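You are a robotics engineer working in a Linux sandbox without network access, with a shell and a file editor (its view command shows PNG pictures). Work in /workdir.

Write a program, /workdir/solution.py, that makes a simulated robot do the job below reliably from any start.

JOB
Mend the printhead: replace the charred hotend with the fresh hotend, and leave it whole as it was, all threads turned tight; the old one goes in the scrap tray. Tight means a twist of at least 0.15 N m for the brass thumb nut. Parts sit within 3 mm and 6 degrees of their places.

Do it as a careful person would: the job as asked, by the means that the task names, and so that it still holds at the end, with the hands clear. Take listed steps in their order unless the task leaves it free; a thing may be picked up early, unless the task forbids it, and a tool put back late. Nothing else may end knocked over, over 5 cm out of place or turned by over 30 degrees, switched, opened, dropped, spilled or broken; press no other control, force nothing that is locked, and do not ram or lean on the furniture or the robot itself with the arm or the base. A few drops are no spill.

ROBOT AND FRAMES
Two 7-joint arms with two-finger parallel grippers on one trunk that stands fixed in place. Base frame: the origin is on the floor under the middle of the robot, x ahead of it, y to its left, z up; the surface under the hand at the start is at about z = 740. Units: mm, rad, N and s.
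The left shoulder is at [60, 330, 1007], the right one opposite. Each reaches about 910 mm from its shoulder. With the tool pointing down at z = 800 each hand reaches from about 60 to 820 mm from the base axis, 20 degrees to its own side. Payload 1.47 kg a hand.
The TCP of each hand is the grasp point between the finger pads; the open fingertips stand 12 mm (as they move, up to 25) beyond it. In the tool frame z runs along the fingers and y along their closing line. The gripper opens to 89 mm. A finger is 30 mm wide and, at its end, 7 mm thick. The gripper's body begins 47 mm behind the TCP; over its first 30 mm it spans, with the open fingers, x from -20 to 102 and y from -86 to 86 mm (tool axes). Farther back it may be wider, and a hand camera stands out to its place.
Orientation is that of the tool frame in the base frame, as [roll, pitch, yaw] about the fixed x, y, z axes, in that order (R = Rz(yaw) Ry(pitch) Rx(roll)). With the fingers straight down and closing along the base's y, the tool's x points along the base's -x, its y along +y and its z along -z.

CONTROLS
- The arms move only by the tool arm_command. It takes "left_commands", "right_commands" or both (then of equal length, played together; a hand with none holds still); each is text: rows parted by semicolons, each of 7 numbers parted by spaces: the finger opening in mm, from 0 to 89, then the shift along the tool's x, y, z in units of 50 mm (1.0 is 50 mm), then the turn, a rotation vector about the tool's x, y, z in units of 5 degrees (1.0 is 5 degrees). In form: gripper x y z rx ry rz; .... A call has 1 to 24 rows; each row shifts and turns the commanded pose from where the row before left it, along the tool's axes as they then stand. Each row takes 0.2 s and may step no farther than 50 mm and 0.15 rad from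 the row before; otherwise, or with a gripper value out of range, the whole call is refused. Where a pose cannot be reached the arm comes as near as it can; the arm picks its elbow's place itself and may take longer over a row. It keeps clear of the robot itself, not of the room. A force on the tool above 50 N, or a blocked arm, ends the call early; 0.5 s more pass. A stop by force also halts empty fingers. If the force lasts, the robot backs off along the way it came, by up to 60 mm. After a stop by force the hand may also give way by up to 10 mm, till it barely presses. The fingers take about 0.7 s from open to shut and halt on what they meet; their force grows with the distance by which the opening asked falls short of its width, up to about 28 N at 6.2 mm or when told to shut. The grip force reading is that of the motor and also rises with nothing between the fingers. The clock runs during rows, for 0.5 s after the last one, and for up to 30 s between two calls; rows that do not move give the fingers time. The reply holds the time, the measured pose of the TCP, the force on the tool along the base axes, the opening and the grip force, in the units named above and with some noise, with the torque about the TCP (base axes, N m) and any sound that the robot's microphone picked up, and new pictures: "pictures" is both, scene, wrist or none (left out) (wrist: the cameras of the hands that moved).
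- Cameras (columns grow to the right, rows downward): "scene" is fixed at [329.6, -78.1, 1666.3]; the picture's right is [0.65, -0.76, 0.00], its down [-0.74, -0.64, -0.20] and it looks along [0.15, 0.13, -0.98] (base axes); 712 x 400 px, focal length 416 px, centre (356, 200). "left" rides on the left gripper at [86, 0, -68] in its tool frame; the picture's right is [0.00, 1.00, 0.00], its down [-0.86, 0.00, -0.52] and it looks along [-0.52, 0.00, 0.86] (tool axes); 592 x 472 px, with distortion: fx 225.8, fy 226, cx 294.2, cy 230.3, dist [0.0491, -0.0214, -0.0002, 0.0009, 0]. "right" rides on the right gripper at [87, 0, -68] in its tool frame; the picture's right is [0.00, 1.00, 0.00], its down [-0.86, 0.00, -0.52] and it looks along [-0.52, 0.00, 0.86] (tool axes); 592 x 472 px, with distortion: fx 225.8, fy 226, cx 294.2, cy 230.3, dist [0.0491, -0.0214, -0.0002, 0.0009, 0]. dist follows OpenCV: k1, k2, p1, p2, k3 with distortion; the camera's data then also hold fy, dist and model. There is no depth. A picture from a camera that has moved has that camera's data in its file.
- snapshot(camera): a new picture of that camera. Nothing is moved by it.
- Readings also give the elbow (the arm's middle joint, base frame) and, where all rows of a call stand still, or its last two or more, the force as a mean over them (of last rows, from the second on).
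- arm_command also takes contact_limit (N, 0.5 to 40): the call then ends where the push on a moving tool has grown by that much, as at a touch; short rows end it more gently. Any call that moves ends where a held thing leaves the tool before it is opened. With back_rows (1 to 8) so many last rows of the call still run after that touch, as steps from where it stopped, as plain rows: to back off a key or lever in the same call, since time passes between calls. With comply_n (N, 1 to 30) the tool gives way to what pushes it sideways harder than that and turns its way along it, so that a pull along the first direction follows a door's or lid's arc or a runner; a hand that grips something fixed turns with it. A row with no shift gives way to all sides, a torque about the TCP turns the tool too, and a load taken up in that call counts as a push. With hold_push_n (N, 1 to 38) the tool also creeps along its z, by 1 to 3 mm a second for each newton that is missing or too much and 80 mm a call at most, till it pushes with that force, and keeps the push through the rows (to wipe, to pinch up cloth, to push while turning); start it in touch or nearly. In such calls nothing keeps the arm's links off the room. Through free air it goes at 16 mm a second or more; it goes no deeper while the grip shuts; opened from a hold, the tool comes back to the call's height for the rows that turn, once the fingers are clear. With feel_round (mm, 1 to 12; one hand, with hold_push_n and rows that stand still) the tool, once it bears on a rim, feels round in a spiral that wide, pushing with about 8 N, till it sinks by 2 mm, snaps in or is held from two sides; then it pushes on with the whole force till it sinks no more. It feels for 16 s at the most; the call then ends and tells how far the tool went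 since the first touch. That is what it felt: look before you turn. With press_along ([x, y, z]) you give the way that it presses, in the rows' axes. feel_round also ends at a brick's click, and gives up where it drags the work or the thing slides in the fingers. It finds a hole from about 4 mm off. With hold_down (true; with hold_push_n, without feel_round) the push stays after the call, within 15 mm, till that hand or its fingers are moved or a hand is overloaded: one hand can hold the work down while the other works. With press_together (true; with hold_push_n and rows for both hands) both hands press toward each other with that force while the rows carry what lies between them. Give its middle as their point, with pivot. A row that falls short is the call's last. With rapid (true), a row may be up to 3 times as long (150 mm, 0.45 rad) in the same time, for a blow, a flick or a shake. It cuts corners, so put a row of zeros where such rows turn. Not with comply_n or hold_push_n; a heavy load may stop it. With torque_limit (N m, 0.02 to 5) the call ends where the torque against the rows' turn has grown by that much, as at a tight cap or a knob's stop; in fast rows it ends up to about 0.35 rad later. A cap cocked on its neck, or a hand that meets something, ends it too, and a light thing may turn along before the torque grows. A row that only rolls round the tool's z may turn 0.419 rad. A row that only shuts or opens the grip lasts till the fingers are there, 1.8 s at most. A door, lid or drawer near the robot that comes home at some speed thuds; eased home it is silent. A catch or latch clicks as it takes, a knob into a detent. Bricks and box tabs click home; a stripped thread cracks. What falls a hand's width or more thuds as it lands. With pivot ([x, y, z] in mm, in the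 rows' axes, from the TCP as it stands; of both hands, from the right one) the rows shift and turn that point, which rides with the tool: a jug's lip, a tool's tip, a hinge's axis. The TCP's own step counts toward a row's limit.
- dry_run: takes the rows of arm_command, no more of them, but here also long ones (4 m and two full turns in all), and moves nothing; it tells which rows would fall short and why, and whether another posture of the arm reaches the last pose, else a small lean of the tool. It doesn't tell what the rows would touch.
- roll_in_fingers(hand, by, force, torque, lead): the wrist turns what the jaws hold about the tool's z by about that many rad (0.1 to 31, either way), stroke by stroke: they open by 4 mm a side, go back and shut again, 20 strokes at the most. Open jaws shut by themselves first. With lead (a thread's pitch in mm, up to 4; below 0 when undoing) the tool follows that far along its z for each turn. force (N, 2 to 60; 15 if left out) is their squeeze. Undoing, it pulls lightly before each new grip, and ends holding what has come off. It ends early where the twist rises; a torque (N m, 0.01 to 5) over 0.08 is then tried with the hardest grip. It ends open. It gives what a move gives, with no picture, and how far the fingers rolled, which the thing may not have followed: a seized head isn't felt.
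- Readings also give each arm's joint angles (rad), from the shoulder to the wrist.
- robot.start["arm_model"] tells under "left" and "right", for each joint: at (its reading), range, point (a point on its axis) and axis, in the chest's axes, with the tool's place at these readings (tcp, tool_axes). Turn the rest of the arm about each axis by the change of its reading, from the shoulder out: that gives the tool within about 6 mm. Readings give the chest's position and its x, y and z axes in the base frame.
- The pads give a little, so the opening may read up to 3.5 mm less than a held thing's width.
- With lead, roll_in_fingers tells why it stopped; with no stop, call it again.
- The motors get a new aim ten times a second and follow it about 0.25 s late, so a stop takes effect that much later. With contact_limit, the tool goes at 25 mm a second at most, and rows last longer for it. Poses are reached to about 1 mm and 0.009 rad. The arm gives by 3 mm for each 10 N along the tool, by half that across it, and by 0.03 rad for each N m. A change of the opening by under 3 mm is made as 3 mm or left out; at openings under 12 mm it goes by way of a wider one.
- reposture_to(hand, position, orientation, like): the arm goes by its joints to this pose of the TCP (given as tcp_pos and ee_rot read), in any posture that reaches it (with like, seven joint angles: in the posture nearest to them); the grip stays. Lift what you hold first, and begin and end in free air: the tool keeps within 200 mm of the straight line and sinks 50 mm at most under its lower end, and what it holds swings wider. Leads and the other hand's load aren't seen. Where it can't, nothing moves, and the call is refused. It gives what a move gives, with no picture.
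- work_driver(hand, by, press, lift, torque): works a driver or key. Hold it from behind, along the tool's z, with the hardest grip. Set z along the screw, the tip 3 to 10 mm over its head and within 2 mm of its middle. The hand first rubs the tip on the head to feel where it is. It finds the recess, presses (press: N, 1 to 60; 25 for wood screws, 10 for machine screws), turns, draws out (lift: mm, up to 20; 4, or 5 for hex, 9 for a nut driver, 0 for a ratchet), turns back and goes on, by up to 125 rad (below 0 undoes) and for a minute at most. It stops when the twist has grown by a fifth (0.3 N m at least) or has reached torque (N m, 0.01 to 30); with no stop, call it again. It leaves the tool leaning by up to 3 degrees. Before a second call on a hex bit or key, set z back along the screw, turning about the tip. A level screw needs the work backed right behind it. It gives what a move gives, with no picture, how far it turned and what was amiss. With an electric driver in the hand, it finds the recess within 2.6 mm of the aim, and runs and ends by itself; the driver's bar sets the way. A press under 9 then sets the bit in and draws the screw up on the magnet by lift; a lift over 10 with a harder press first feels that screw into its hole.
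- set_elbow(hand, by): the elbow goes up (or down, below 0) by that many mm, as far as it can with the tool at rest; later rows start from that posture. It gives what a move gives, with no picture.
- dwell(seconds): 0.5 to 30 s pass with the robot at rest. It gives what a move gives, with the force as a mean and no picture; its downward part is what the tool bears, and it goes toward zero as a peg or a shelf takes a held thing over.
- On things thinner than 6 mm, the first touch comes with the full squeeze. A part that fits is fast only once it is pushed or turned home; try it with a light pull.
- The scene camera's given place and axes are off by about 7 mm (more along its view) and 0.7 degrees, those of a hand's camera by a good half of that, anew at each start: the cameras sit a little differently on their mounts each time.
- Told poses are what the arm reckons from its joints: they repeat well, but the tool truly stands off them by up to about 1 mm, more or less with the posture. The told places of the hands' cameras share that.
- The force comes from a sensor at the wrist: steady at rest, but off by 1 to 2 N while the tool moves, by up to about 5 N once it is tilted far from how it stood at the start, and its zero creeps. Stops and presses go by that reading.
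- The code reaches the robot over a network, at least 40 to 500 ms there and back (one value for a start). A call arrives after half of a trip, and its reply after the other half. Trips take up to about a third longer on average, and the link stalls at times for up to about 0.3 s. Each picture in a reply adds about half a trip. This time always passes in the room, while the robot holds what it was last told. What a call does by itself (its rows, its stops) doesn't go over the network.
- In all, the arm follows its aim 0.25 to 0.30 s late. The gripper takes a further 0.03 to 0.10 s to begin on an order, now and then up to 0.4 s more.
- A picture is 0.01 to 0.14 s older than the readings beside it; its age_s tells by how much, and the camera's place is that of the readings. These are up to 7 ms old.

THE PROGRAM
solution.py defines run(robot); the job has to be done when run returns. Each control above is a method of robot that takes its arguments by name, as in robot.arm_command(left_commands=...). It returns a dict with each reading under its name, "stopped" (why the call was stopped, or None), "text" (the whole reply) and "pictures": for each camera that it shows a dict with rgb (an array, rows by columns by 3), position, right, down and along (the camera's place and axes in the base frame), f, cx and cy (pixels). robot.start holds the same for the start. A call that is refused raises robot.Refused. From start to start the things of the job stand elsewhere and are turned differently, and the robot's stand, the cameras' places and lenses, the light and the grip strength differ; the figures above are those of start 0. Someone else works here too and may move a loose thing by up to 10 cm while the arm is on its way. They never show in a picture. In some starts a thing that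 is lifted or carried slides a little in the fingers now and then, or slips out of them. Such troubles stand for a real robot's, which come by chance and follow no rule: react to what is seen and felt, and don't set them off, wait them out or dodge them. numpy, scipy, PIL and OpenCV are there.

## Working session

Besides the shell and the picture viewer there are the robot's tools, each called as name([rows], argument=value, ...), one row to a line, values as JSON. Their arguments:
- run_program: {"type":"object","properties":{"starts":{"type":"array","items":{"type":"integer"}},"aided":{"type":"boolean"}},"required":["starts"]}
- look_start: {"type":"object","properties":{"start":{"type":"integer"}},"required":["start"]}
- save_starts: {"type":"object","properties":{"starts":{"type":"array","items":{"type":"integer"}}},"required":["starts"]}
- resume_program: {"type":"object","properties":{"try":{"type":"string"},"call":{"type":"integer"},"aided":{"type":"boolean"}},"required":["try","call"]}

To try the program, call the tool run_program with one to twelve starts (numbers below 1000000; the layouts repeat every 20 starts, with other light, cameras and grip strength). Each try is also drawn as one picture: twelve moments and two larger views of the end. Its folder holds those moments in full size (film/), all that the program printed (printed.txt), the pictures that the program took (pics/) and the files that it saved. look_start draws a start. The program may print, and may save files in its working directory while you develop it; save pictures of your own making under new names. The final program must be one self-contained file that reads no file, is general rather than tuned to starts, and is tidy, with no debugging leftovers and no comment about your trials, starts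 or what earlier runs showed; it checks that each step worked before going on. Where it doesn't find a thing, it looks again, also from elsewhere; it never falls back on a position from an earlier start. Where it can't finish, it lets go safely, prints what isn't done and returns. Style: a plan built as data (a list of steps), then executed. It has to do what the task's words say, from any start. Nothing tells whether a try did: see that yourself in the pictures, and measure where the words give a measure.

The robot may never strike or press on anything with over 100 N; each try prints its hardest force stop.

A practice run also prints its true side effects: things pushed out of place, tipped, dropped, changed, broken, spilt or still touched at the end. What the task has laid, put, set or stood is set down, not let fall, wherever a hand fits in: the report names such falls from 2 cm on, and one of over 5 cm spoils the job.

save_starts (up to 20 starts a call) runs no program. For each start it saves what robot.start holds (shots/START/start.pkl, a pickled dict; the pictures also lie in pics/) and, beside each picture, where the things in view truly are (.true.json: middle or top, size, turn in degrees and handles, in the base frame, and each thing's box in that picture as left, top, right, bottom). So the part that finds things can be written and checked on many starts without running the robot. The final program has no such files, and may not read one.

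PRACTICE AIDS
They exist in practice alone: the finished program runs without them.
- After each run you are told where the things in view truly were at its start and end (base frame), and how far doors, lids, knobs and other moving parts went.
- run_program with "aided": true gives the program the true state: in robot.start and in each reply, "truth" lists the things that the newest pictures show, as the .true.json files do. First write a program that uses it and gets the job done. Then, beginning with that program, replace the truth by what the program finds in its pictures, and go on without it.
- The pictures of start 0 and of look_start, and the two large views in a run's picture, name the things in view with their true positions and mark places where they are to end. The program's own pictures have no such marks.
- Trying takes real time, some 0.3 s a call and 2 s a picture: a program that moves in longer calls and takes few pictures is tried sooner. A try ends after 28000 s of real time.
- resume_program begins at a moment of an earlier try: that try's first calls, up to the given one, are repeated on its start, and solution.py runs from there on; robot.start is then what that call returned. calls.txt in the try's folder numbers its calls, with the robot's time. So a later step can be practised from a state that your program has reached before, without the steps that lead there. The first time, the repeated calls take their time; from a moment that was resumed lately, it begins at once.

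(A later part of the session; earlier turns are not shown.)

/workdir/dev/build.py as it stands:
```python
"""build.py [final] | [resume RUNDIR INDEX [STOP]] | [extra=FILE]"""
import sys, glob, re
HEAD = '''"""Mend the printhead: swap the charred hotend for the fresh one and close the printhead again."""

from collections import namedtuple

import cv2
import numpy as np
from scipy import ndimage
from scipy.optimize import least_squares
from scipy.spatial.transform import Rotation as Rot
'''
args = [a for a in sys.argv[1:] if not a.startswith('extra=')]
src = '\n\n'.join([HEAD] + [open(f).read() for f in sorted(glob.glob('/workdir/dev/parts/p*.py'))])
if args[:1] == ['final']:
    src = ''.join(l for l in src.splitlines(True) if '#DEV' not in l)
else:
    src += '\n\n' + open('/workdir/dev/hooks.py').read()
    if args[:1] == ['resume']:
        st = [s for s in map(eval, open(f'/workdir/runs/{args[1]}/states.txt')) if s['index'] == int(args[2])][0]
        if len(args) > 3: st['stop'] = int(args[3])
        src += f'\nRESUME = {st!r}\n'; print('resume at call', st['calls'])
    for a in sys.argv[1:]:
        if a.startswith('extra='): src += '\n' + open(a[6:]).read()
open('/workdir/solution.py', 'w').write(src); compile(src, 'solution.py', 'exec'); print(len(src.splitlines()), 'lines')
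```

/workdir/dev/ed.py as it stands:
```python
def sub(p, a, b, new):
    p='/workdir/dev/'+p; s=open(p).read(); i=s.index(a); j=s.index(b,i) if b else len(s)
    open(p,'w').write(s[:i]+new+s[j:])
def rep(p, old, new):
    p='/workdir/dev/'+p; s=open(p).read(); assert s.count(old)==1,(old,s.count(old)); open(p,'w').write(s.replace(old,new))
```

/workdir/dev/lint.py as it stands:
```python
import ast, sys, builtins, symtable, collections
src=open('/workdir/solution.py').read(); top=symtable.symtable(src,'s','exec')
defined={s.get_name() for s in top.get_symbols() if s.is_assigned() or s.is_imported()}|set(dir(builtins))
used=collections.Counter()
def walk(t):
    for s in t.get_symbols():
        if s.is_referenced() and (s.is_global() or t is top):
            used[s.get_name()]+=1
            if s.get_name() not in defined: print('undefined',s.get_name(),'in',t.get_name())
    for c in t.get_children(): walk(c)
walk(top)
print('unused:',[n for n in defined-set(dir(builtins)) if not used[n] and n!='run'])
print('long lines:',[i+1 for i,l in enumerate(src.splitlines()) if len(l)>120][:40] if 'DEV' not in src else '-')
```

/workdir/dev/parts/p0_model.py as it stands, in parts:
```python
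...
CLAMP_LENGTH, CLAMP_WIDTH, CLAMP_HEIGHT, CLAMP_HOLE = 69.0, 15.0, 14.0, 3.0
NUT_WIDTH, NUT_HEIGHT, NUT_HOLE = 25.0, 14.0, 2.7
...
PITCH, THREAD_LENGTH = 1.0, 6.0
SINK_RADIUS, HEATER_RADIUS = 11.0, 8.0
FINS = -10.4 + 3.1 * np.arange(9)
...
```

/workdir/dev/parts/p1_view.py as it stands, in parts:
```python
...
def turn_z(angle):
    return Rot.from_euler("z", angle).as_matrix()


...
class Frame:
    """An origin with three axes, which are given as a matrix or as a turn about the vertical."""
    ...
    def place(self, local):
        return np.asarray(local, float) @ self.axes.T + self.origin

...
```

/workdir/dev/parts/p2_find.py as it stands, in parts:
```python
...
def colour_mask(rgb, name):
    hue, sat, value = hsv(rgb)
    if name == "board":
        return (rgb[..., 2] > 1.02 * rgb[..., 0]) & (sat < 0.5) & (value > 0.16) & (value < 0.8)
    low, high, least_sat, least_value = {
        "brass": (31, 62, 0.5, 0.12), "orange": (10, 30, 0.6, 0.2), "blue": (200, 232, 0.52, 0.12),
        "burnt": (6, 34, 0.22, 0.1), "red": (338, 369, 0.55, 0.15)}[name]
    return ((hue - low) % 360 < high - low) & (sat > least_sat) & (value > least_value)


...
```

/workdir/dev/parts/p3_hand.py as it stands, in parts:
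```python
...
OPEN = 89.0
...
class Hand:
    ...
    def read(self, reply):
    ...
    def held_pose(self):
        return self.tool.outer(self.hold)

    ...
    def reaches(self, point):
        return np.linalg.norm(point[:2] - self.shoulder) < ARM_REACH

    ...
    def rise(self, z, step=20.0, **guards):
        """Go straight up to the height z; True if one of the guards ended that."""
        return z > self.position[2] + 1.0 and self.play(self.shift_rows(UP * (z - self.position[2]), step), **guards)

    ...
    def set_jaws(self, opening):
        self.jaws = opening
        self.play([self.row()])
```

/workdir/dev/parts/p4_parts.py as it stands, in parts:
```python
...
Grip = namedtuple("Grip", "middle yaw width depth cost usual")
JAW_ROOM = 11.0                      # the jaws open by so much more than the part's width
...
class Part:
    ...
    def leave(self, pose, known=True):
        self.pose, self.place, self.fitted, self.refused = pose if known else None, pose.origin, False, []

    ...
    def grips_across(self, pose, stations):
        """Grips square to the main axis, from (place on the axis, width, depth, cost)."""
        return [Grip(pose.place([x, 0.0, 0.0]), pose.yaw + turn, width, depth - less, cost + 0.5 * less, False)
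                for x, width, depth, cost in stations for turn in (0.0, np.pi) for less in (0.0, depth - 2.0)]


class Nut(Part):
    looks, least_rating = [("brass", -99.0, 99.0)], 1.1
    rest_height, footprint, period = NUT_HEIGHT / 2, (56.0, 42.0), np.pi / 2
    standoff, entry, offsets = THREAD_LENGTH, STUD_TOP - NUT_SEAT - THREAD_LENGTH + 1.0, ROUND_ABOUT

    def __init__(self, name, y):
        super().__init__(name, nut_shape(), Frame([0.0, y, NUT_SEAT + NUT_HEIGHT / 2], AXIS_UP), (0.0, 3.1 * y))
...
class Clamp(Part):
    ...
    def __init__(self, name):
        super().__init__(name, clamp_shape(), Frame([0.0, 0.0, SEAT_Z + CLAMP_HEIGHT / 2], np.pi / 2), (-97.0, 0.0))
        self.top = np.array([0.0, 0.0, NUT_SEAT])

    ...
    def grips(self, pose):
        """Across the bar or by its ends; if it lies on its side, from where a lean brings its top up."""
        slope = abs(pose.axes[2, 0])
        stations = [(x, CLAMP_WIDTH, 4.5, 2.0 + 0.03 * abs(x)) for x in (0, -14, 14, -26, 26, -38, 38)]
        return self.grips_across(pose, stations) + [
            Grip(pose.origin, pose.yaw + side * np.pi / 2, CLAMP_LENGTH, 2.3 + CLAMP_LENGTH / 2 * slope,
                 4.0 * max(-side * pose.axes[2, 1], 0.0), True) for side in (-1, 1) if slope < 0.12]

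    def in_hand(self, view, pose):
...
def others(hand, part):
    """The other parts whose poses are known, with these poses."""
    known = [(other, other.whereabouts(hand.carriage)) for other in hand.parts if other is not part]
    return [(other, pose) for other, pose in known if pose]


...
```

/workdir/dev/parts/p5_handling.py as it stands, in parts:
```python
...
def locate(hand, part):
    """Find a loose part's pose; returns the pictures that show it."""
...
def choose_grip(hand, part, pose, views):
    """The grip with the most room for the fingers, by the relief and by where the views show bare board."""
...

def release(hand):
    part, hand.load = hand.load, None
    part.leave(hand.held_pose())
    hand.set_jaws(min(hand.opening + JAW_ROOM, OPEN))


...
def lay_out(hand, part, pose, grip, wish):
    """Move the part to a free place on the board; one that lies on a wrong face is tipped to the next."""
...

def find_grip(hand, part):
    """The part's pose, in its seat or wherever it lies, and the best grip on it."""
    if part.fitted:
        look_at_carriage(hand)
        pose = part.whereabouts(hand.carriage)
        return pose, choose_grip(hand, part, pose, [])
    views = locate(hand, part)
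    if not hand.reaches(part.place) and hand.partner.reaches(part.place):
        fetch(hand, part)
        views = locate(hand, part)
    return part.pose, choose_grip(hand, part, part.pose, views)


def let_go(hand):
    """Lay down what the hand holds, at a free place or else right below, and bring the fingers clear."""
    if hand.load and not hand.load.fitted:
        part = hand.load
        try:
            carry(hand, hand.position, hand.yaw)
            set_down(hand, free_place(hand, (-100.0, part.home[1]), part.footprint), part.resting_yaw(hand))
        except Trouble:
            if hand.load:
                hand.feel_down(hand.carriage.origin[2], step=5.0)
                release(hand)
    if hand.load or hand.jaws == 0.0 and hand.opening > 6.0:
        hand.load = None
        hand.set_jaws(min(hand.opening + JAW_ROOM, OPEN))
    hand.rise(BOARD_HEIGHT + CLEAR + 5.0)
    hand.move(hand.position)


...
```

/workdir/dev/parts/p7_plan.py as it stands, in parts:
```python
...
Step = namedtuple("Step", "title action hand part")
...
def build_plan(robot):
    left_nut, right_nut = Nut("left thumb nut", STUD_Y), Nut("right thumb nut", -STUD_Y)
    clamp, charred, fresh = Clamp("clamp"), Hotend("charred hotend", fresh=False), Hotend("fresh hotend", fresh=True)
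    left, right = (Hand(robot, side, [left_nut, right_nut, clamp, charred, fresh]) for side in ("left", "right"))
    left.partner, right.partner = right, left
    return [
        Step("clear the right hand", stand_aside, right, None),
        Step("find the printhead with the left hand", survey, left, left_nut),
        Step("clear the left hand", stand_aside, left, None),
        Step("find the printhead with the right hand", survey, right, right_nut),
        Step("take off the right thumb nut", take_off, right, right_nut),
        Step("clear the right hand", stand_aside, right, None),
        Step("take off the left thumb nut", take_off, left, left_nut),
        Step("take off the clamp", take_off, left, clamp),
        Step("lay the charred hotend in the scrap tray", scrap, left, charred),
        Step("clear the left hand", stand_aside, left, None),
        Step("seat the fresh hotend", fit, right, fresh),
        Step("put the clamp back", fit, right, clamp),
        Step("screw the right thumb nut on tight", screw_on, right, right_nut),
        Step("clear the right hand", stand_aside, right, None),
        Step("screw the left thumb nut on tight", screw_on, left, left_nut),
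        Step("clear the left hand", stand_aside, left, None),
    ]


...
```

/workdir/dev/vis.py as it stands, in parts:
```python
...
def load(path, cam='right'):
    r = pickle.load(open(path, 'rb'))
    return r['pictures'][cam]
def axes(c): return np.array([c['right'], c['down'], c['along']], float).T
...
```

```bash
cd /workdir/dev; python3 - <<'E'
exec(open('ed.py').read())
rep('parts/p2_find.py','"brass": (31, 62, 0.5, 0.12), "orange": (10, 30, 0.6, 0.2)','"brass": (32, 62, 0.5, 0.12), "orange": (8, 32, 0.55, 0.2)')
p='parts/p5_handling.py'
rep(p,'''def release(hand):
    part, hand.load = hand.load, None
    part.leave(hand.held_pose())
    hand.set_jaws(min(hand.opening + JAW_ROOM, OPEN))
''','''def open_and_rise(hand):
    hand.load = None
    hand.set_jaws(min(hand.opening + JAW_ROOM, OPEN))
    hand.rise(hand.position[2] + 35.0)


def release(hand):
    hand.load.leave(hand.held_pose())
    open_and_rise(hand)
''')
rep(p,'''    release(hand)
    hand.rise(hand.position[2] + 35.0)
    if lean:''','''    release(hand)
    if lean:''')
rep(p,'''    if hand.load or hand.jaws == 0.0 and hand.opening > 6.0:
        hand.load = None
        hand.set_jaws(min(hand.opening + JAW_ROOM, OPEN))
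''','''    if hand.opening > hand.jaws + 5.0:
        open_and_rise(hand)
''')
rep(p,'''def find_grip(hand, part):''','''def make_room(hand, part):
    """Lay the nuts and the clamp elsewhere if they lie close to the part."""
    for other, pose in others(hand, part):
        if not other.fitted and not isinstance(other, Hotend) and np.linalg.norm(pose.origin - part.place) < 65.0:
            views = locate(hand, other)
            lay_out(hand, other, other.pose, choose_grip(hand, other, other.pose, views), other.home)


def find_grip(hand, part):''')
rep(p,'''    views = locate(hand, part)
    if not hand.reaches(part.place)''','''    if len(part.refused) == 2:
        make_room(hand, part)
    views = locate(hand, part)
    if not hand.reaches(part.place)''')
p='parts/p6_steps.py'
rep(p,'''    hand.load = None
    hand.set_jaws(NUT_WIDTH + JAW_ROOM)
    hand.rise(hand.position[2] + 25.0)
''','''    open_and_rise(hand)
''')
p='parts/p4_parts.py'
rep(p,'np.pi / 2), (-97.0, 0.0))','np.pi / 2), (-98.0, 85.0))')
rep(p,'''            Grip(pose.origin, pose.yaw + side * np.pi / 2, CLAMP_LENGTH, 2.3 + CLAMP_LENGTH / 2 * slope,
                 4.0 * max(-side * pose.axes[2, 1], 0.0), True) for side in (-1, 1) if slope < 0.12]
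''','''            grip._replace(cost=grip.cost + 4.0 * (pose.axes[:, 2] @ turn_z(grip.yaw)[:, 0] > 0.5), usual=grip.cost == 0.0)
            for grip in self.grips_along(pose, CLAMP_LENGTH, 2.3, 0.0)]
''')
E
sed -n '/^class Clamp/,/def in_hand/p' parts/p4_parts.py
```

```text
class Clamp(Part):
    looks, least_rating = [("orange", -99.0, 99.0)], 1.1
    rest_height, footprint, period = CLAMP_HEIGHT / 2, (38.0, 108.0), np.pi
    standoff, entry, offsets = 0.0, STUD_TOP - SEAT_Z + 1.0, ROUND_ABOUT

    def __init__(self, name):
        super().__init__(name, clamp_shape(), Frame([0.0, 0.0, SEAT_Z + CLAMP_HEIGHT / 2], np.pi / 2), (-98.0, 85.0))
        self.top = np.array([0.0, 0.0, NUT_SEAT])

    def tilt(self, pose):
        return np.arccos(np.clip(pose.axes[2, 2], -1.0, 1.0))

    def grips(self, pose):
        """Across the bar or by its ends; if it lies on its side, from where a lean brings its top up."""
        slope = abs(pose.axes[2, 0])
        stations = [(x, CLAMP_WIDTH, 4.5, 2.0 + 0.03 * abs(x)) for x in (0, -14, 14, -26, 26, -38, 38)]
        return self.grips_across(pose, stations) + [
            grip._replace(cost=grip.cost + 4.0 * (pose.axes[:, 2] @ turn_z(grip.yaw)[:, 0] > 0.5), usual=grip.cost == 0.0)
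            for grip in self.grips_along(pose, CLAMP_LENGTH, 2.3, 0.0)]

    def in_hand(self, view, pose):
```

```bash
cd /workdir/dev; python3 - <<'E'
exec(open('ed.py').read())
p='parts/p4_parts.py'
rep(p,'''for less in (0.0, depth - 2.0)]
''','''for less in (0.0, depth - 2.0)]

    def grips_along(self, pose, length, depth, cost):
        """Grips by the two ends, in the middle of the pads or, to spare a wall, at their edge."""
        slope = abs(pose.axes[2, 0])
        return [Grip(Frame(pose.origin, pose.yaw).place([0.0, aside, 0.0]), pose.yaw + side * np.pi / 2, length,
                     depth + length / 2 * slope, cost + 0.3 * abs(aside), False)
                for side in (-1, 1) for aside in (0.0, -9.0, 9.0) if slope < 0.12]
''')
rep(p,'''        slope = abs(pose.axes[2, 0])
        stations = [(x, CLAMP_WIDTH''','''        stations = [(x, CLAMP_WIDTH''')
rep(p,'''        return self.grips_across(pose, stations) + [
            Grip(pose.place([x, 0.0, 0.0]), pose.yaw + np.pi''','''        return self.grips_across(pose, stations) + self.grips_along(pose, HOTEND_LENGTH, 5.0, 4.5) + [
            Grip(pose.place([x, 0.0, 0.0]), pose.yaw + np.pi''')
rep('parts/p0_model.py','SINK_RADIUS, HEATER_RADIUS = 11.0, 8.0','HOTEND_LENGTH, SINK_RADIUS, HEATER_RADIUS = 70.0, 11.0, 8.0')
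p='parts/p7_plan.py'
sub(p,'        Step("put the clamp back"','    ]\n','''        Step("clear the right hand", stand_aside, right, None),
        Step("put the clamp back", fit, left, clamp),
        Step("screw the left thumb nut on tight", screw_on, left, left_nut),
        Step("clear the left hand", stand_aside, left, None),
        Step("screw the right thumb nut on tight", screw_on, right, right_nut),
        Step("clear the right hand", stand_aside, right, None),
''')
E
python3 build.py && python3 lint.py
```

```text
1577 lines
unused: ['time', 'base64']
long lines: -
```

run_program(starts=[0,1,3,5,6,7,9,10,11,15,16,17], aided=true)

```text
start 0: the program ran to its end; ended at 994 s after 608 calls; force stops 0; side effects: none; picture: runs/013_start0/film.png
truly, at the start (base frame, mm): fresh hotend middle [492.0, -155.0, 760.0], turned -132.0 degrees; hotend clamp middle [540.0, 20.0, 783.0], turned -90.0 degrees; brass thumb nut middle [540.0, 47.0, 797.0], turned -90.0 degrees; brass thumb nut middle [540.0, -7.0, 797.0], turned -90.0 degrees; charred hotend middle [516.0, 20.0, 776.0], turned -90.0 degrees; scrap top [540.0, 210.0, 753.0], turned -90.0 degrees; scrap tray middle [540.0, 210.0, 761.0], turned -90.0 degrees; printhead carriage middle [540.0, 20.0, 776.0], turned -90.0 degrees; printhead service board middle [540.0, 20.0, 752.0], turned -90.0 degrees; printhead leaflet middle [805.0, 20.0, 873.0], turned -90.0 degrees
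truly, at the end (base frame, mm): fresh hotend middle [516.0, 20.0, 776.0], turned -90.0 degrees; hotend clamp middle [540.0, 19.0, 783.0], turned 90.0 degrees; brass thumb nut middle [540.0, 47.0, 797.0], turned 124.0 degrees; brass thumb nut middle [540.0, -7.0, 797.0], turned -72.0 degrees; charred hotend middle [543.0, 211.0, 764.0], turned -90.0 degrees; scrap top [540.0, 210.0, 753.0], turned -90.0 degrees; scrap tray middle [540.0, 210.0, 761.0], turned -90.0 degrees
screw the right thumb nut on tight: the right thumb nut does not go home on its thread
The printhead is mended.

start 1: the program ran to its end; ended at 797 s after 451 calls; force stops 0; side effects: none; picture: runs/013_start1/film.png
truly, at the start (base frame, mm): fresh hotend middle [443.0, -117.0, 760.0], turned -15.0 degrees; hotend clamp middle [490.0, 20.0, 783.0], turned -90.0 degrees; brass thumb nut middle [490.0, 47.0, 797.0], turned -90.0 degrees; brass thumb nut middle [490.0, -7.0, 797.0], turned -90.0 degrees; charred hotend middle [466.0, 20.0, 776.0], turned -90.0 degrees; scrap top [490.0, 210.0, 753.0], turned -90.0 degrees; scrap tray middle [490.0, 210.0, 761.0], turned -90.0 degrees; printhead carriage middle [490.0, 20.0, 776.0], turned -90.0 degrees; printhead service board middle [490.0, 20.0, 752.0], turned -90.0 degrees; printhead leaflet middle [799.0, 33.0, 873.0], turned -92.0 degrees
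truly, at the end (base frame, mm): fresh hotend middle [466.0, 20.0, 776.0], turned -90.0 degrees; hotend clamp middle [490.0, 20.0, 783.0], turned 90.0 degrees; brass thumb nut middle [490.0, 47.0, 797.0], turned 128.0 degrees; brass thumb nut middle [490.0, -7.0, 797.0], turned 113.0 degrees; charred hotend middle [492.0, 209.0, 764.0], turned -91.0 degrees; scrap top [490.0, 210.0, 753.0], turned -90.0 degrees; scrap tray middle [490.0, 210.0, 761.0], turned -90.0 degrees; printhead carriage middle [490.0, 20.0, 776.0], turned -90.0 degrees; printhead service board middle [490.0, 20.0, 752.0], turned -90.0 degrees
The printhead is mended.

start 3: the program ran to its end; ended at 999 s after 644 calls; force stops 0; side effects: none; picture: runs/013_start3/film.png
truly, at the start (base frame, mm): fresh hotend middle [441.0, -250.0, 760.0], turned 134.0 degrees; hotend clamp middle [490.0, -80.0, 783.0], turned -90.0 degrees; brass thumb nut middle [490.0, -53.0, 797.0], turned -90.0 degrees; brass thumb nut middle [490.0, -107.0, 797.0], turned -90.0 degrees; charred hotend middle [466.0, -80.0, 776.0], turned -90.0 degrees; scrap top [490.0, 110.0, 753.0], turned -90.0 degrees; scrap tray middle [490.0, 110.0, 761.0], turned -90.0 degrees; printhead carriage middle [490.0, -80.0, 776.0], turned -90.0 degrees; printhead service board middle [490.0, -80.0, 752.0], turned -90.0 degrees
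truly, at the end (base frame, mm): fresh hotend middle [466.0, -79.0, 776.0], turned -90.0 degrees; hotend clamp middle [490.0, -80.0, 783.0], turned -90.0 degrees; brass thumb nut middle [490.0, -53.0, 797.0], turned 164.0 degrees; brass thumb nut middle [490.0, -107.0, 797.0], turned 69.0 degrees; charred hotend middle [488.0, 79.0, 764.0], turned 93.0 degrees; scrap top [490.0, 110.0, 753.0], turned -90.0 degrees; scrap tray middle [490.0, 110.0, 761.0], turned -90.0 degrees; printhead carriage middle [490.0, -80.0, 776.0], turned -90.0 degrees; printhead service board middle [490.0, -80.0, 752.0], turned -90.0 degrees
lay the charred hotend in the scrap tray: the charred hotend slipped out of the fingers
let go: the left hand was stopped: stopped in row 1 (left hand): the held thing left the tool; the commanded pose is now the measured one
seat the fresh hotend: the fresh hotend slipped out of the fingers
put the clamp back: the clamp does not go into its place
The printhead is mended.

start 5: the program ran to its end; ended at 950 s after 510 calls; force stops 0; side effects: none; picture: runs/013_start5/film.png
truly, at the start (base frame, mm): fresh hotend middle [470.0, -183.0, 760.0], turned -179.0 degrees; hotend clamp middle [490.0, 20.0, 783.0], turned -90.0 degrees; brass thumb nut middle [490.0, 47.0, 797.0], turned -90.0 degrees; brass thumb nut middle [490.0, -7.0, 797.0], turned -90.0 degrees; charred hotend middle [466.0, 20.0, 776.0], turned -90.0 degrees; scrap top [490.0, 210.0, 753.0], turned -90.0 degrees; printhead carriage middle [490.0, 20.0, 776.0], turned -90.0 degrees; printhead service board middle [490.0, 20.0, 752.0], turned -90.0 degrees; scrap tray middle [490.0, 210.0, 761.0], turned -90.0 degrees; printhead leaflet middle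 [755.0, 20.0, 873.0], turned -90.0 degrees
truly, at the end (base frame, mm): fresh hotend middle [466.0, 20.0, 776.0], turned 90.0 degrees; hotend clamp middle [490.0, 20.0, 783.0], turned 91.0 degrees; brass thumb nut middle [490.0, 47.0, 797.0], turned -39.0 degrees; brass thumb nut middle [490.0, -7.0, 797.0], turned 56.0 degrees; charred hotend middle [493.0, 210.0, 764.0], turned -90.0 degrees; scrap top [490.0, 210.0, 753.0], turned -90.0 degrees; scrap tray middle [490.0, 210.0, 761.0], turned -90.0 degrees; printhead carriage middle [490.0, 20.0, 776.0], turned -90.0 degrees; printhead service board middle [490.0, 20.0, 752.0], turned -90.0 degrees
seat the fresh hotend: the fingers did not get the fresh hotend
The printhead is mended.

start 6: the program ran to its end; ended at 964 s after 649 calls; force stops 0; side effects: none; picture: runs/013_start6/film.png
truly, at the start (base frame, mm): fresh hotend middle [567.0, -163.0, 760.0], turned -171.0 degrees; hotend clamp middle [640.0, 20.0, 783.0], turned -90.0 degrees; brass thumb nut middle [640.0, 47.0, 797.0], turned -90.0 degrees; brass thumb nut middle [640.0, -7.0, 797.0], turned -90.0 degrees; charred hotend middle [616.0, 20.0, 776.0], turned -90.0 degrees; scrap top [640.0, 210.0, 753.0], turned -90.0 degrees; scrap tray middle [640.0, 210.0, 761.0], turned -90.0 degrees; printhead carriage middle [640.0, 20.0, 776.0], turned -90.0 degrees; printhead service board middle [640.0, 20.0, 752.0], turned -90.0 degrees
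truly, at the end (base frame, mm): fresh hotend middle [616.0, 21.0, 776.0], turned -90.0 degrees; hotend clamp middle [640.0, 20.0, 783.0], turned 90.0 degrees; brass thumb nut middle [640.0, 47.0, 797.0], turned 156.0 degrees; brass thumb nut middle [639.0, -6.0, 797.0], turned 134.0 degrees; charred hotend middle [641.0, 212.0, 764.0], turned -90.0 degrees; scrap top [640.0, 210.0, 753.0], turned -90.0 degrees; scrap tray middle [640.0, 210.0, 761.0], turned -90.0 degrees
screw the right thumb nut on tight: the right thumb nut slipped out of the fingers
screw the right thumb nut on tight: the right thumb nut does not go into its place
screw the right thumb nut on tight: the fingers did not get the right thumb nut
screw the right thumb nut on tight: the fingers did not get the right thumb nut
screw the right thumb nut on tight: the fingers did not get the right thumb nut
screw the right thumb nut on tight: the fingers did not get the right thumb nut
screw the right thumb nut on tight: the fingers did not get the right thumb nut
screw the right thumb nut on tight: the fingers did not get the right thumb nut
Not done: screw the right thumb nut on tight

start 7: the program ran to its end; ended at 192 s after 114 calls; force stops 0; side effects: none; picture: runs/013_start7/film.png
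truly, at the start (base frame, mm): fresh hotend middle [660.0, -223.0, 760.0], turned 126.0 degrees; hotend clamp middle [640.0, -30.0, 783.0], turned -90.0 degrees; brass thumb nut middle [640.0, -3.0, 797.0], turned -90.0 degrees; brass thumb nut middle [640.0, -57.0, 797.0], turned -90.0 degrees; charred hotend middle [616.0, -30.0, 776.0], turned -90.0 degrees; scrap top [640.0, 160.0, 753.0], turned -90.0 degrees; scrap tray middle [640.0, 160.0, 761.0], turned -90.0 degrees; printhead carriage middle [640.0, -30.0, 776.0], turned -90.0 degrees; printhead service board middle [640.0, -30.0, 752.0], turned -90.0 degrees
truly, at the end (base frame, mm): fresh hotend middle [660.0, -223.0, 760.0], turned 126.0 degrees; hotend clamp middle [640.0, -30.0, 783.0], turned -90.0 degrees; brass thumb nut middle [640.0, -3.0, 797.0], turned -90.0 degrees; brass thumb nut middle [640.0, -57.0, 797.0], turned -90.0 degrees; charred hotend middle [616.0, -30.0, 776.0], turned -90.0 degrees; scrap tray middle [640.0, 160.0, 761.0], turned -90.0 degrees
find the printhead with the left hand: the pictures of the carriage do not agree
find the printhead with the left hand: the pictures of the carriage do not agree
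find the printhead with the left hand: the pictures of the carriage do not agree
find the printhead with the left hand: the pictures of the carriage do not agree
find the printhead with the left hand: the pictures of the carriage do not agree
find the printhead with the left hand: the pictures of the carriage do not agree
find the printhead with the left hand: the pictures of the carriage do not agree
find the printhead with the left hand: the pictures of the carriage do not agree
Not done: find the printhead with the left hand; find the printhead with the right hand; take off the right thumb nut; take off the left thumb nut; take off the clamp; lay the charred hotend in the scrap tray; seat the fresh hotend; put the clamp back; screw the left thumb nut on tight; screw the right thumb nut on tight

start 9: the program ran to its end; ended at 844 s after 500 calls; force stops 0; side effects: none; picture: runs/013_start9/film.png
truly, at the start (base frame, mm): fresh hotend middle [451.0, -47.0, 760.0], turned -156.0 degrees; hotend clamp middle [490.0, 70.0, 783.0], turned -90.0 degrees; brass thumb nut middle [490.0, 97.0, 797.0], turned -90.0 degrees; brass thumb nut middle [490.0, 43.0, 797.0], turned -90.0 degrees; charred hotend middle [466.0, 70.0, 776.0], turned -90.0 degrees; scrap top [490.0, 260.0, 753.0], turned -90.0 degrees; scrap tray middle [490.0, 260.0, 761.0], turned -90.0 degrees; printhead carriage middle [490.0, 70.0, 776.0], turned -90.0 degrees; printhead service board middle [490.0, 70.0, 752.0], turned -90.0 degrees; printhead leaflet middle [755.0, 70.0, 873.0], turned -90.0 degrees
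truly, at the end (base frame, mm): fresh hotend middle [466.0, 70.0, 776.0], turned -90.0 degrees; hotend clamp middle [490.0, 70.0, 783.0], turned 90.0 degrees; brass thumb nut middle [490.0, 97.0, 797.0], turned 113.0 degrees; brass thumb nut middle [490.0, 43.0, 797.0], turned 105.0 degrees; charred hotend middle [492.0, 259.0, 764.0], turned -90.0 degrees; scrap top [490.0, 260.0, 753.0], turned -90.0 degrees; scrap tray middle [490.0, 260.0, 761.0], turned -90.0 degrees; printhead carriage middle [490.0, 70.0, 776.0], turned -90.0 degrees; printhead service board middle [490.0, 70.0, 752.0], turned -90.0 degrees
screw the left thumb nut on tight: the left thumb nut is not tight
The printhead is mended.

start 10: the program ran to its end; ended at 802 s after 463 calls; force stops 0; side effects: none; picture: runs/013_start10/film.png
truly, at the start (base frame, mm): fresh hotend middle [485.0, -173.0, 760.0], turned -99.0 degrees; hotend clamp middle [440.0, 70.0, 783.0], turned -90.0 degrees; brass thumb nut middle [440.0, 97.0, 797.0], turned -90.0 degrees; brass thumb nut middle [440.0, 43.0, 797.0], turned -90.0 degrees; charred hotend middle [416.0, 70.0, 776.0], turned -90.0 degrees; scrap top [440.0, 260.0, 753.0], turned -90.0 degrees; scrap tray middle [440.0, 260.0, 761.0], turned -90.0 degrees; printhead carriage middle [440.0, 70.0, 776.0], turned -90.0 degrees; printhead service board middle [440.0, 70.0, 752.0], turned -90.0 degrees; printhead leaflet middle [705.0, 70.0, 873.0], turned -90.0 degrees
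truly, at the end (base frame, mm): fresh hotend middle [416.0, 70.0, 776.0], turned -90.0 degrees; hotend clamp middle [440.0, 70.0, 783.0], turned 90.0 degrees; brass thumb nut middle [440.0, 97.0, 797.0], turned -174.0 degrees; brass thumb nut middle [440.0, 43.0, 797.0], turned 90.0 degrees; charred hotend middle [440.0, 259.0, 764.0], turned -90.0 degrees; scrap top [440.0, 260.0, 753.0], turned -90.0 degrees; scrap tray middle [440.0, 260.0, 761.0], turned -90.0 degrees; printhead carriage middle [440.0, 70.0, 776.0], turned -90.0 degrees; printhead service board middle [440.0, 70.0, 752.0], turned -90.0 degrees
The printhead is mended.

start 11: the program ran to its end; ended at 952 s after 603 calls; force stops 0; side effects: none; picture: runs/013_start11/film.png
truly, at the start (base frame, mm): fresh hotend middle [400.0, -151.0, 760.0], turned 80.0 degrees; hotend clamp middle [490.0, -30.0, 783.0], turned -90.0 degrees; brass thumb nut middle [490.0, -3.0, 797.0], turned -90.0 degrees; brass thumb nut middle [490.0, -57.0, 797.0], turned -90.0 degrees; charred hotend middle [466.0, -30.0, 776.0], turned -90.0 degrees; scrap top [490.0, 160.0, 753.0], turned -90.0 degrees; scrap tray middle [490.0, 160.0, 761.0], turned -90.0 degrees; printhead carriage middle [490.0, -30.0, 776.0], turned -90.0 degrees; printhead service board middle [490.0, -30.0, 752.0], turned -90.0 degrees; printhead leaflet middle [797.0, 12.0, 873.0], turned -90.0 degrees
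truly, at the end (base frame, mm): fresh hotend middle [466.0, -30.0, 776.0], turned -90.0 degrees; hotend clamp middle [490.0, -31.0, 783.0], turned -90.0 degrees; brass thumb nut middle [490.0, -3.0, 797.0], turned 162.0 degrees; brass thumb nut middle [490.0, -57.0, 797.0], turned 131.0 degrees; charred hotend middle [490.0, 160.0, 764.0], turned -90.0 degrees; scrap top [490.0, 160.0, 753.0], turned -90.0 degrees; scrap tray middle [490.0, 160.0, 761.0], turned -90.0 degrees; printhead carriage middle [490.0, -30.0, 776.0], turned -90.0 degrees; printhead service board middle [490.0, -30.0, 752.0], turned -90.0 degrees
put the clamp back: the clamp does not go into its place
put the clamp back: the fingers do not get round the clamp
The printhead is mended.

start 15: the program ran to its end; ended at 1064 s after 607 calls; force stops 0; side effects: none; picture: runs/013_start15/film.png
truly, at the start (base frame, mm): fresh hotend middle [558.0, -160.0, 760.0], turned 22.0 degrees; hotend clamp middle [590.0, 70.0, 783.0], turned -90.0 degrees; brass thumb nut middle [590.0, 97.0, 797.0], turned -90.0 degrees; brass thumb nut middle [590.0, 43.0, 797.0], turned -90.0 degrees; charred hotend middle [566.0, 70.0, 776.0], turned -90.0 degrees; scrap top [590.0, 260.0, 753.0], turned -90.0 degrees; scrap tray middle [590.0, 260.0, 761.0], turned -90.0 degrees; printhead carriage middle [590.0, 70.0, 776.0], turned -90.0 degrees; printhead service board middle [590.0, 70.0, 752.0], turned -90.0 degrees
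truly, at the end (base frame, mm): fresh hotend middle [566.0, 70.0, 776.0], turned -90.0 degrees; hotend clamp middle [590.0, 69.0, 783.0], turned 90.0 degrees; brass thumb nut middle [590.0, 96.0, 797.0], turned -138.0 degrees; brass thumb nut middle [590.0, 42.0, 797.0], turned -62.0 degrees; charred hotend middle [593.0, 260.0, 764.0], turned -90.0 degrees; scrap top [590.0, 260.0, 753.0], turned -90.0 degrees; scrap tray middle [590.0, 260.0, 761.0], turned -90.0 degrees; printhead carriage middle [590.0, 69.0, 776.0], turned -90.0 degrees; printhead service board middle [590.0, 70.0, 752.0], turned -90.0 degrees
screw the left thumb nut on tight: the fingers did not get the left thumb nut
screw the right thumb nut on tight: the right thumb nut does not go home on its thread
The printhead is mended.

start 16: the program ran to its end; ended at 769 s after 476 calls; force stops 0; side effects: none; picture: runs/013_start16/film.png
truly, at the start (base frame, mm): fresh hotend middle [589.0, -303.0, 760.0], turned -78.0 degrees; hotend clamp middle [590.0, -80.0, 783.0], turned -90.0 degrees; brass thumb nut middle [590.0, -53.0, 797.0], turned -90.0 degrees; brass thumb nut middle [590.0, -107.0, 797.0], turned -90.0 degrees; charred hotend middle [566.0, -80.0, 776.0], turned -90.0 degrees; scrap top [590.0, 110.0, 753.0], turned -90.0 degrees; scrap tray middle [590.0, 110.0, 761.0], turned -90.0 degrees; printhead carriage middle [590.0, -80.0, 776.0], turned -90.0 degrees; printhead service board middle [590.0, -80.0, 752.0], turned -90.0 degrees
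truly, at the end (base frame, mm): fresh hotend middle [566.0, -81.0, 776.0], turned -90.0 degrees; hotend clamp middle [590.0, -81.0, 783.0], turned 91.0 degrees; brass thumb nut middle [590.0, -54.0, 797.0], turned 160.0 degrees; brass thumb nut middle [590.0, -108.0, 797.0], turned 11.0 degrees; charred hotend middle [591.0, 111.0, 764.0], turned -89.0 degrees; scrap top [590.0, 110.0, 753.0], turned -90.0 degrees; scrap tray middle [590.0, 110.0, 761.0], turned -90.0 degrees; printhead carriage middle [590.0, -81.0, 776.0], turned -90.0 degrees; printhead service board middle [590.0, -80.0, 752.0], turned -90.0 degrees
The printhead is mended.

start 17: the program ran to its end; ended at 856 s after 489 calls; force stops 0; side effects: none; picture: runs/013_start17/film.png
truly, at the start (base frame, mm): fresh hotend middle [438.0, -207.0, 760.0], turned -166.0 degrees; hotend clamp middle [540.0, -80.0, 783.0], turned -90.0 degrees; brass thumb nut middle [540.0, -53.0, 797.0], turned -90.0 degrees; brass thumb nut middle [540.0, -107.0, 797.0], turned -90.0 degrees; charred hotend middle [516.0, -80.0, 776.0], turned -90.0 degrees; scrap top [540.0, 110.0, 753.0], turned -90.0 degrees; scrap tray middle [540.0, 110.0, 761.0], turned -90.0 degrees; printhead carriage middle [540.0, -80.0, 776.0], turned -90.0 degrees; printhead service board middle [540.0, -80.0, 752.0], turned -90.0 degrees; printhead leaflet middle [805.0, -80.0, 873.0], turned -90.0 degrees
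truly, at the end (base frame, mm): fresh hotend middle [516.0, -80.0, 776.0], turned -90.0 degrees; hotend clamp middle [540.0, -80.0, 783.0], turned 90.0 degrees; brass thumb nut middle [540.0, -53.0, 797.0], turned -177.0 degrees; brass thumb nut middle [540.0, -107.0, 797.0], turned 70.0 degrees; charred hotend middle [541.0, 110.0, 764.0], turned -91.0 degrees; scrap top [540.0, 110.0, 753.0], turned -90.0 degrees; scrap tray middle [540.0, 110.0, 761.0], turned -90.0 degrees; printhead carriage middle [540.0, -80.0, 776.0], turned -90.0 degrees; printhead service board middle [540.0, -80.0, 752.0], turned -90.0 degrees
The printhead is mended.
```

```bash
cd /workdir/runs; for s in 0 1 3 5 6 9 10 11 15 16 17; do echo == $s; grep -E '^# (TROUBLE|twist|seated|top|held|insert)' 013_start$s/log.txt | cut -c3-100 | sed -e 's/ thumb nut/ nut/; s/\[0\. 0\. 0\.\]/0/; s/fresh hotend/fresh/; s/ True//' | awk '/^insert/{n++; last=$0; next} {if(n){printf "ins x%d %s; ", n, substr(last,8); n=0} printf "%s; ", $0} END{print ""}' | tr -s ' '; done
```

```text
== 0
top left nut 0.66; top right nut -0.7; held fresh [ 0.69 -0.13 0. ]; ins x1 fresh 0 [ 0.28 -0.05 -0.36]; top fresh -0.4; held clamp [0.34 0.01 0. ]; ins x2 clamp 0 [ 0.13 -0.04 0.2 ]; top clamp 0.3; held left nut [0.04 0.13 0. ]; ins x2 left nut 0 [ 0.36 -0.16 -1.4 ]; seated with backed 0.0; twist 0.24; top left nut 0.3; held right nut [ 1.11 -0.23 0. ]; ins x5 right nut [-0.9 0. 0. ] [ 0.97 0.06 -1.5 ]; seated with backed 4.612; twist 0.02; top right nut 4.5; TROUBLE the right nut does not go home on its thread; held right nut [1.78 0.01 0. ]; ins x5 right nut [-0.9 0. 0. ] [ 0.3 0.1 -1.2]; seated with backed -0.005; twist 0.25; top right nut 1.0; 
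== 1
top left nut 0.76; top right nut 0.5; held fresh [ 1.63 -0.33 0. ]; ins x1 fresh 0 [ 0.14 -0.44 0.01]; top fresh -1.6; held clamp [ 0.14 -0.18 0. ]; ins x1 clamp 0 [-0.29 0.15 0. ]; top clamp 0.1; held left nut [ 1.42 -0.07 0. ]; ins x1 left nut 0 [ 0.05 0.14 -1.3 ]; seated with backed 0.004; twist 0.24; top left nut 0.1; held right nut [-0.24 -0.28 0. ]; ins x1 right nut 0 [-1. 0.46 -0.1 ]; seated with backed 0.0; twist 0.31; top right nut 0.1; 
== 3
top left nut 0.26; top right nut 0.6; TROUBLE the charred hotend slipped out of the fingers; TROUBLE the left hand was stopped: stopped in row 1 (left hand): the held thing left the tool; the; TROUBLE the fresh slipped out of the fingers; held fresh [ 1.12 -0.25 0. ]; ins x2 fresh 0 [ 0.07 -0.3 2.24]; top fresh 1.4; held clamp [1.35 0.07 0. ]; ins x10 clamp [-0. -1.8 0. ] [-0.29 2.1 25.9 ]; TROUBLE the clamp does not go into its place; held clamp [ 0.08 -0.23 0. ]; ins x1 clamp 0 [ 0.38 -0.01 -0.2 ]; top clamp -0.1; held left nut [ 0.06 -0.33 0. ]; ins x1 left nut 0 [ 0.01 0.05 -1.7 ]; seated with backed -0.003; twist 0.24; top left nut 0.1; held right nut [ 1.78 -0.15 0. ]; ins x5 right nut [-0.9 0. 0. ] [ 1.08 0.08 -1.6 ]; seated with backed 0.003; twist 0.3; top right nut 0.3; 
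== 5
top left nut 0.76; top right nut 0.1; TROUBLE the fingers did not get the fresh; held fresh [0.81 0.33 0. ]; ins x1 fresh 0 [-0.41 0.04 -0.08]; top fresh -0.9; held clamp [0.55 0.09 0. ]; ins x1 clamp 0 [-0.01 0.04 0.2 ]; top clamp 0.0; held left nut [-0.24 -0.15 0. ]; ins x1 left nut 0 [ 0.45 0.02 -1.1 ]; seated with backed -0.008; twist 0.26; top left nut -0.1; held right nut [0.56 0.08 0. ]; ins x2 right nut 0 [ 0.46 -0.25 -1.6 ]; seated with backed 0.012; twist 0.27; top right nut 0.4; 
== 6
top left nut 0.76; top right nut 0.1; held fresh [-1.81 -0.25 0. ]; ins x5 fresh [1.4 0. 0. ] [-1.3 0.02 1.54]; top fresh -1.2; held clamp [ 0.69 -0.21 0. ]; ins x1 clamp 0 [0.05 0.71 0. ]; top clamp -0.2; held left nut [ 0.15 -0.24 0. ]; ins x1 left nut 0 [ 0.35 -0.16 -1.3 ]; seated with backed 0.005; twist 0.26; top left nut -0.2; TROUBLE the right nut slipped out of the fingers; held right nut [ 0.51 -0.43 0. ]; ins x10 right nut [-0. -1.8 0. ] [-0.42 1.71 8.3 ]; TROUBLE the right nut does not go into its place; held right nut [-0.77 -0.3 0. ]; ins x5 right nut [-0.9 0. 0. ] [ 0.51 0.49 -3.8 ]; TROUBLE the fingers did not get the right nut; TROUBLE the fingers did not get the right nut; TROUBLE the fingers did not get the right nut; TROUBLE the fingers did not get the right nut; TROUBLE the fingers did not get the right nut; TROUBLE the fingers did not get the right nut; 
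== 9
top left nut 1.06; top right nut 0.2; held fresh [ 0.62 -0.21 0. ]; ins x1 fresh 0 [-0.32 -0.16 0.1 ]; top fresh -1.4; held clamp [ 0.37 -0.17 0. ]; ins x1 clamp 0 [-0.35 -0.33 0.3 ]; top clamp -0.1; held left nut [-1.59 -0.03 0. ]; ins x3 left nut [0.9 0. 0. ] [-1.72 0.19 0.6 ]; seated with backed 0.025; twist 0.16; top left nut -0.2; TROUBLE the left nut is not tight; seated with backed -0.202; twist 0.29; top left nut -0.1; held right nut [-0.16 -0.12 0. ]; ins x2 right nut 0 [-0.22 0.06 -1. ]; seated with backed 0.006; twist 0.26; top right nut -0.4; 
== 10
top left nut 0.86; top right nut -0.1; held fresh [-0.06 0.17 0. ]; ins x1 fresh 0 [-0.1 -0.38 -0.34]; top fresh -1.4; held clamp [ 0.38 -0.04 0. ]; ins x1 clamp 0 [-0.12 -0.22 0.1 ]; top clamp 0.0; held left nut [ 0.48 -0.01 0. ]; ins x2 left nut 0 [ 0.19 -0.27 -1.5 ]; seated with backed -0.005; twist 0.22; top left nut 0.0; held right nut [0.33 0.05 0. ]; ins x2 right nut 0 [ 0.3 -0.08 -1.4 ]; seated with backed -0.005; twist 0.24; top right nut -0.1; 
== 11
top left nut 0.66; top right nut 1.1; held fresh [-0.75 0.12 0. ]; ins x3 fresh [0.7 0. 0. ] [-1.14 -0.64 -0.66]; top fresh -1.1; held clamp [0.6 0.15 0. ]; ins x10 clamp [-0. -1.8 0. ] [-0.12 2.1 26. ]; TROUBLE the clamp does not go into its place; TROUBLE the fingers do not get round the clamp; held clamp [1.41 0.08 0. ]; ins x5 clamp [-0.9 0. 0. ] [ 0.51 0.36 -0.5 ]; top clamp -0.2; held left nut [0.83 0.05 0. ]; ins x1 left nut 0 [-0.09 0.49 -1.1 ]; seated with backed 0.026; twist 0.28; top left nut -0.1; held right nut [-1.37 -0.3 0. ]; ins x2 right nut 0 [-0.8 -0.65 -1. ]; seated with backed -0.006; twist 0.18; top right nut -1.1; 
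== 15
top left nut 0.96; top right nut -0.7; held fresh [0. 0.04 0. ]; ins x1 fresh 0 [-0.41 -0.22 -0.28]; top fresh -1.4; held clamp [0.28 0.21 0. ]; ins x5 clamp [-0.9 0. 0. ] [0.19 0.29 1.9 ]; top clamp 0.0; TROUBLE the fingers did not get the left nut; held left nut [0.01 0.01 0. ]; ins x1 left nut 0 [ 0.04 -0.3 -1.2 ]; seated with backed 0.003; twist 0.23; top left nut -0.1; held right nut [-1.24 0.08 0. ]; ins x2 right nut 0 [-0.15 0.25 -0.1 ]; seated with backed 4.791; twist 0.02; top right nut 3.4; TROUBLE the right nut does not go home on its thread; held right nut [0.09 0. 0. ]; ins x1 right nut 0 [-0.19 -0.27 -1.3 ]; seated with backed -0.002; twist 0.28; top right nut -0.1; 
== 16
top left nut 0.96; top right nut 0.0; held fresh [ 0.62 -0.29 0. ]; ins x1 fresh 0 [-0.04 -0.02 -0.24]; top fresh -1.4; held clamp [0.77 0.16 0. ]; ins x1 clamp 0 [-0.17 0.13 0.1 ]; top clamp -0.2; held left nut [1.22 0.15 0. ]; ins x2 left nut 0 [ 0.69 0.06 -1.1 ]; seated with backed 0.007; twist 0.24; top left nut -0.3; held right nut [1.2 0.01 0. ]; ins x5 right nut [-0.9 0. 0. ] [ 1. -0.29 -1.6 ]; seated with backed -0.002; twist 0.18; top right nut -0.2; 
== 17
top left nut 1.46; top right nut -0.2; held fresh [ 0.13 -0.25 0. ]; ins x1 fresh 0 [-0.38 -0.14 -0.14]; top fresh -1.5; held clamp [-0.13 -0.21 0. ]; ins x1 clamp 0 [-0.53 -0.12 0.2 ]; top clamp -0.3; held left nut [-3.17 -0.21 0. ]; ins x7 left nut [1.8 0. 0. ] [-2.56 -0.21 2.1 ]; seated with backed -0.0; twist 0.3; top left nut -0.2; held right nut [ 0.5 -0.3 0. ]; ins x2 right nut 0 [-0.24 0.21 -1.6 ]; seated with backed -0.0; twist 0.18; top right nut -0.1; 
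```

```bash
cd /workdir/runs; L=$(grep -n 'STEP 15' 013_start6/log.txt | cut -d: -f1); tail -n +$L 013_start6/log.txt | sed -E 's/(fresh|char|tray|car|clamp)\[[^ ]*//g' | grep -E '^#|TOUCH|left the tool|g0 .* o [0-9] ' | grep -v '^# carriage' | grep -vE '^[0-9]+ .* g0 .*TOUCH$' | cut -c1-170 | tr -s ' ' | head -90
```

```text
# STEP 15 screw the right thumb nut on tight after call 376 t 611.8
# 378 look r [619.5, 20.5, 854.6] nut[640,47,797]y155t0 nut[641,-63,756]y-50t0 
# 381 look r [655.5, -84.1, 846.2] nut[640,47,797]y155t0 nut[641,-63,756]y-50t0 
# 383 look r [620.7, -77.6, 845.9] nut[640,47,797]y155t0 nut[641,-63,756]y-50t0 
# 385 look r [625.8, -42.9, 845.8] nut[640,47,797]y155t0 nut[641,-63,756]y-50t0 
# 387 look r [660.7, -48.5, 846.3] nut[640,47,797]y155t0 nut[641,-63,756]y-50t0 
# fit [0.69 0.75 2.19]
# LOCATED nut [ 1.33 -82.79 6.33] az -116 tilt 4 rating 2.194 ('err', [0.1, 0.6, 0.2], -50.0, 0)
# grip [0. 0. 0.] 75.0 (25.0, 3.6, 0.0, True) cost -2.866 clear 3.4
395 645.4 r 13 g0 [641.3, -62.5, 837.9] y75.0 j1.70 F [0.1, -0.1, 0.0] T -0.02 o 0.0 contact_limit=8.0 stopped in row 13 (right hand): the held thing left the tool; the c
# TROUBLE the right thumb nut slipped out of the fingers
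# 399 look r [620.6, 20.6, 855.1] nut[640,47,797]y155t0 nut[610,-47,761]y167t152 
# 401 look r [640.4, -62.8, 914.4] nut[640,47,797]y155t0 nut[610,-47,761]y167t152 
# sightings [[-30.0, -66.0]]
# 404 look r [626.2, -64.1, 846.3] nut[640,47,797]y155t0 nut[610,-47,761]y167t152 
# 406 look r [590.7, -62.2, 846.3] nut[640,47,797]y155t0 nut[610,-47,761]y167t152 
# 408 look r [592.6, -26.8, 845.5] nut[640,47,797]y155t0 nut[610,-47,761]y167t152 
# 410 look r [628.0, -29.8, 845.8] nut[640,47,797]y155t0 nut[610,-47,761]y167t152 
# fit [0.61 0.54 1.68]
# LOCATED nut [-29.64 -66.88 10.3 ] az 93 tilt 20 rating 1.682 ('err', [0.1, 0.7, -0.8], 167.0, 152)
# grip [-3.76 10.33 -0.34] 93.0 (25.0, 3.6, np.float64(1.65), np.False_) cost -0.851 clear 6.703
# 412 look r [674.2, -33.5, 915.4] nut[640,47,797]y155t0 nut[610,-47,761]y167t152 
# free place [ 12. -91.2 0. ]
# set down True -0.185
# 429 look r [671.6, -54.0, 845.9] nut[640,47,797]y155t0 nut[653,-65,756]y163t180 
# 431 look r [636.3, -52.1, 845.8] nut[640,47,797]y155t0 nut[653,-65,756]y163t180 
# 433 look r [632.8, -85.6, 845.9] nut[640,47,797]y155t0 nut[653,-65,756]y163t180 
# 435 look r [668.6, -89.3, 845.5] nut[640,47,797]y155t0 nut[653,-65,756]y163t180 
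# fit [0.68 0.6 1.88]
# LOCATED nut [ 12.95 -85.57 4.27] az -28 tilt 2 rating 1.876 ('err', [-0.3, -0.1, -1.9], 163.0, 180)
# grip [0. 0. 0.] -90.0 (25.0, 3.6, 0.0, True) cost -2.856 clear 3.4
# 445 look r [639.7, -6.5, 836.8] nut[640,47,797]y155t0 nut[640,-7,815]y74t180 
# held right thumb nut [ 0.51 -0.43 0. ]
# insert right thumb nut [0. 0. 0.] False [-0.04 -0.3 -4.3 ]
# insert right thumb nut [0. 0. 0.] False [-0.54 -0.49 -3.9 ]
# insert right thumb nut [0.9 0. 0. ] False [-1.04 -0.09 -4.5 ]
# insert right thumb nut [0. 0.9 0. ] False [-0.04 -0.6 -3.4 ]
# insert right thumb nut [-0.9 0. 0. ] False [ 0.37 0.1 -3.6 ]
# insert right thumb nut [-0. -0.9 0. ] False [ 0.37 0.7 -4.7 ]
# insert right thumb nut [1.8 0. 0. ] True [-1.93 0.22 8.4 ]
# insert right thumb nut [0. 1.8 0. ] True [-0.35 -1.59 8.4 ]
# insert right thumb nut [-1.8 0. 0. ] True [1.97 0.29 8.3 ]
# insert right thumb nut [-0. -1.8 0. ] True [-0.42 1.71 8.3 ]
# TROUBLE the right thumb nut does not go into its place
# 510 look r [494.1, -63.3, 914.5] nut[640,47,797]y155t0 nut[494,-63,892]y75t180 
# free place [-92.5 -83.7 0. ]
# set down True 3.427
# 520 look r [619.7, 20.6, 854.5] nut[640,47,797]y155t0 nut[547,-64,756]y-14t180 
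# 523 look r [560.1, -85.7, 845.5] nut[640,47,797]y155t0 nut[547,-64,756]y-14t180 
# 525 look r [526.5, -78.5, 845.5] nut[640,47,797]y155t0 nut[547,-64,756]y-14t180 
# 527 look r [533.1, -43.6, 846.2] nut[640,47,797]y155t0 nut[547,-64,756]y-14t180 
# 529 look r [568.0, -50.5, 845.7] nut[640,47,797]y155t0 nut[547,-64,756]y-14t180 
# fit [0.68 0.6 1.87]
# LOCATED nut [-92.78 -84.17 4.36] az -20 tilt 1 rating 1.873 ('err', [-0.3, 0.4, -1.8], -14.0, 180)
# grip [0. 0. 0.] 30.0 (25.0, 3.6, 0.0, True) cost -2.991 clear 3.4
# 539 look r [639.4, -6.1, 838.2] nut[640,47,797]y155t0 nut[640,-6,816]y136t180 
# held right thumb nut [-0.77 -0.3 0. ]
# insert right thumb nut [0. 0. 0.] False [ 0.01 -0.41 -4.1 ]
# insert right thumb nut [0. 0. 0.] False [ 0.31 0.49 -4.7 ]
# insert right thumb nut [0.9 0. 0. ] True [-0.69 -0.01 6. ]
# insert right thumb nut [0. 0.9 0. ] False [ 0.01 -0.51 -3.9 ]
# insert right thumb nut [-0.9 0. 0. ] True [ 0.51 0.49 -3.8 ]
# TROUBLE the fingers did not get the right thumb nut
# 584 look r [619.9, 20.1, 854.9] nut[640,47,797]y155t0 nut[639,-7,797]y137t180 
# TROUBLE the fingers did not get the right thumb nut
# 597 look r [619.5, 20.8, 855.0] nut[640,47,797]y155t0 nut[640,-6,797]y137t180 
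# TROUBLE the fingers did not get the right thumb nut
# 610 look r [619.6, 20.6, 855.0] nut[640,47,797]y155t0 nut[639,-6,797]y137t180 
# TROUBLE the fingers did not get the right thumb nut
# 623 look r [619.5, 20.6, 854.6] nut[640,47,797]y155t0 nut[640,-6,797]y137t180 
# TROUBLE the fingers did not get the right thumb nut
# 636 look r [619.6, 20.2, 854.8] nut[640,47,797]y155t0 nut[639,-6,797]y137t180 
# TROUBLE the fingers did not get the right thumb nut
```

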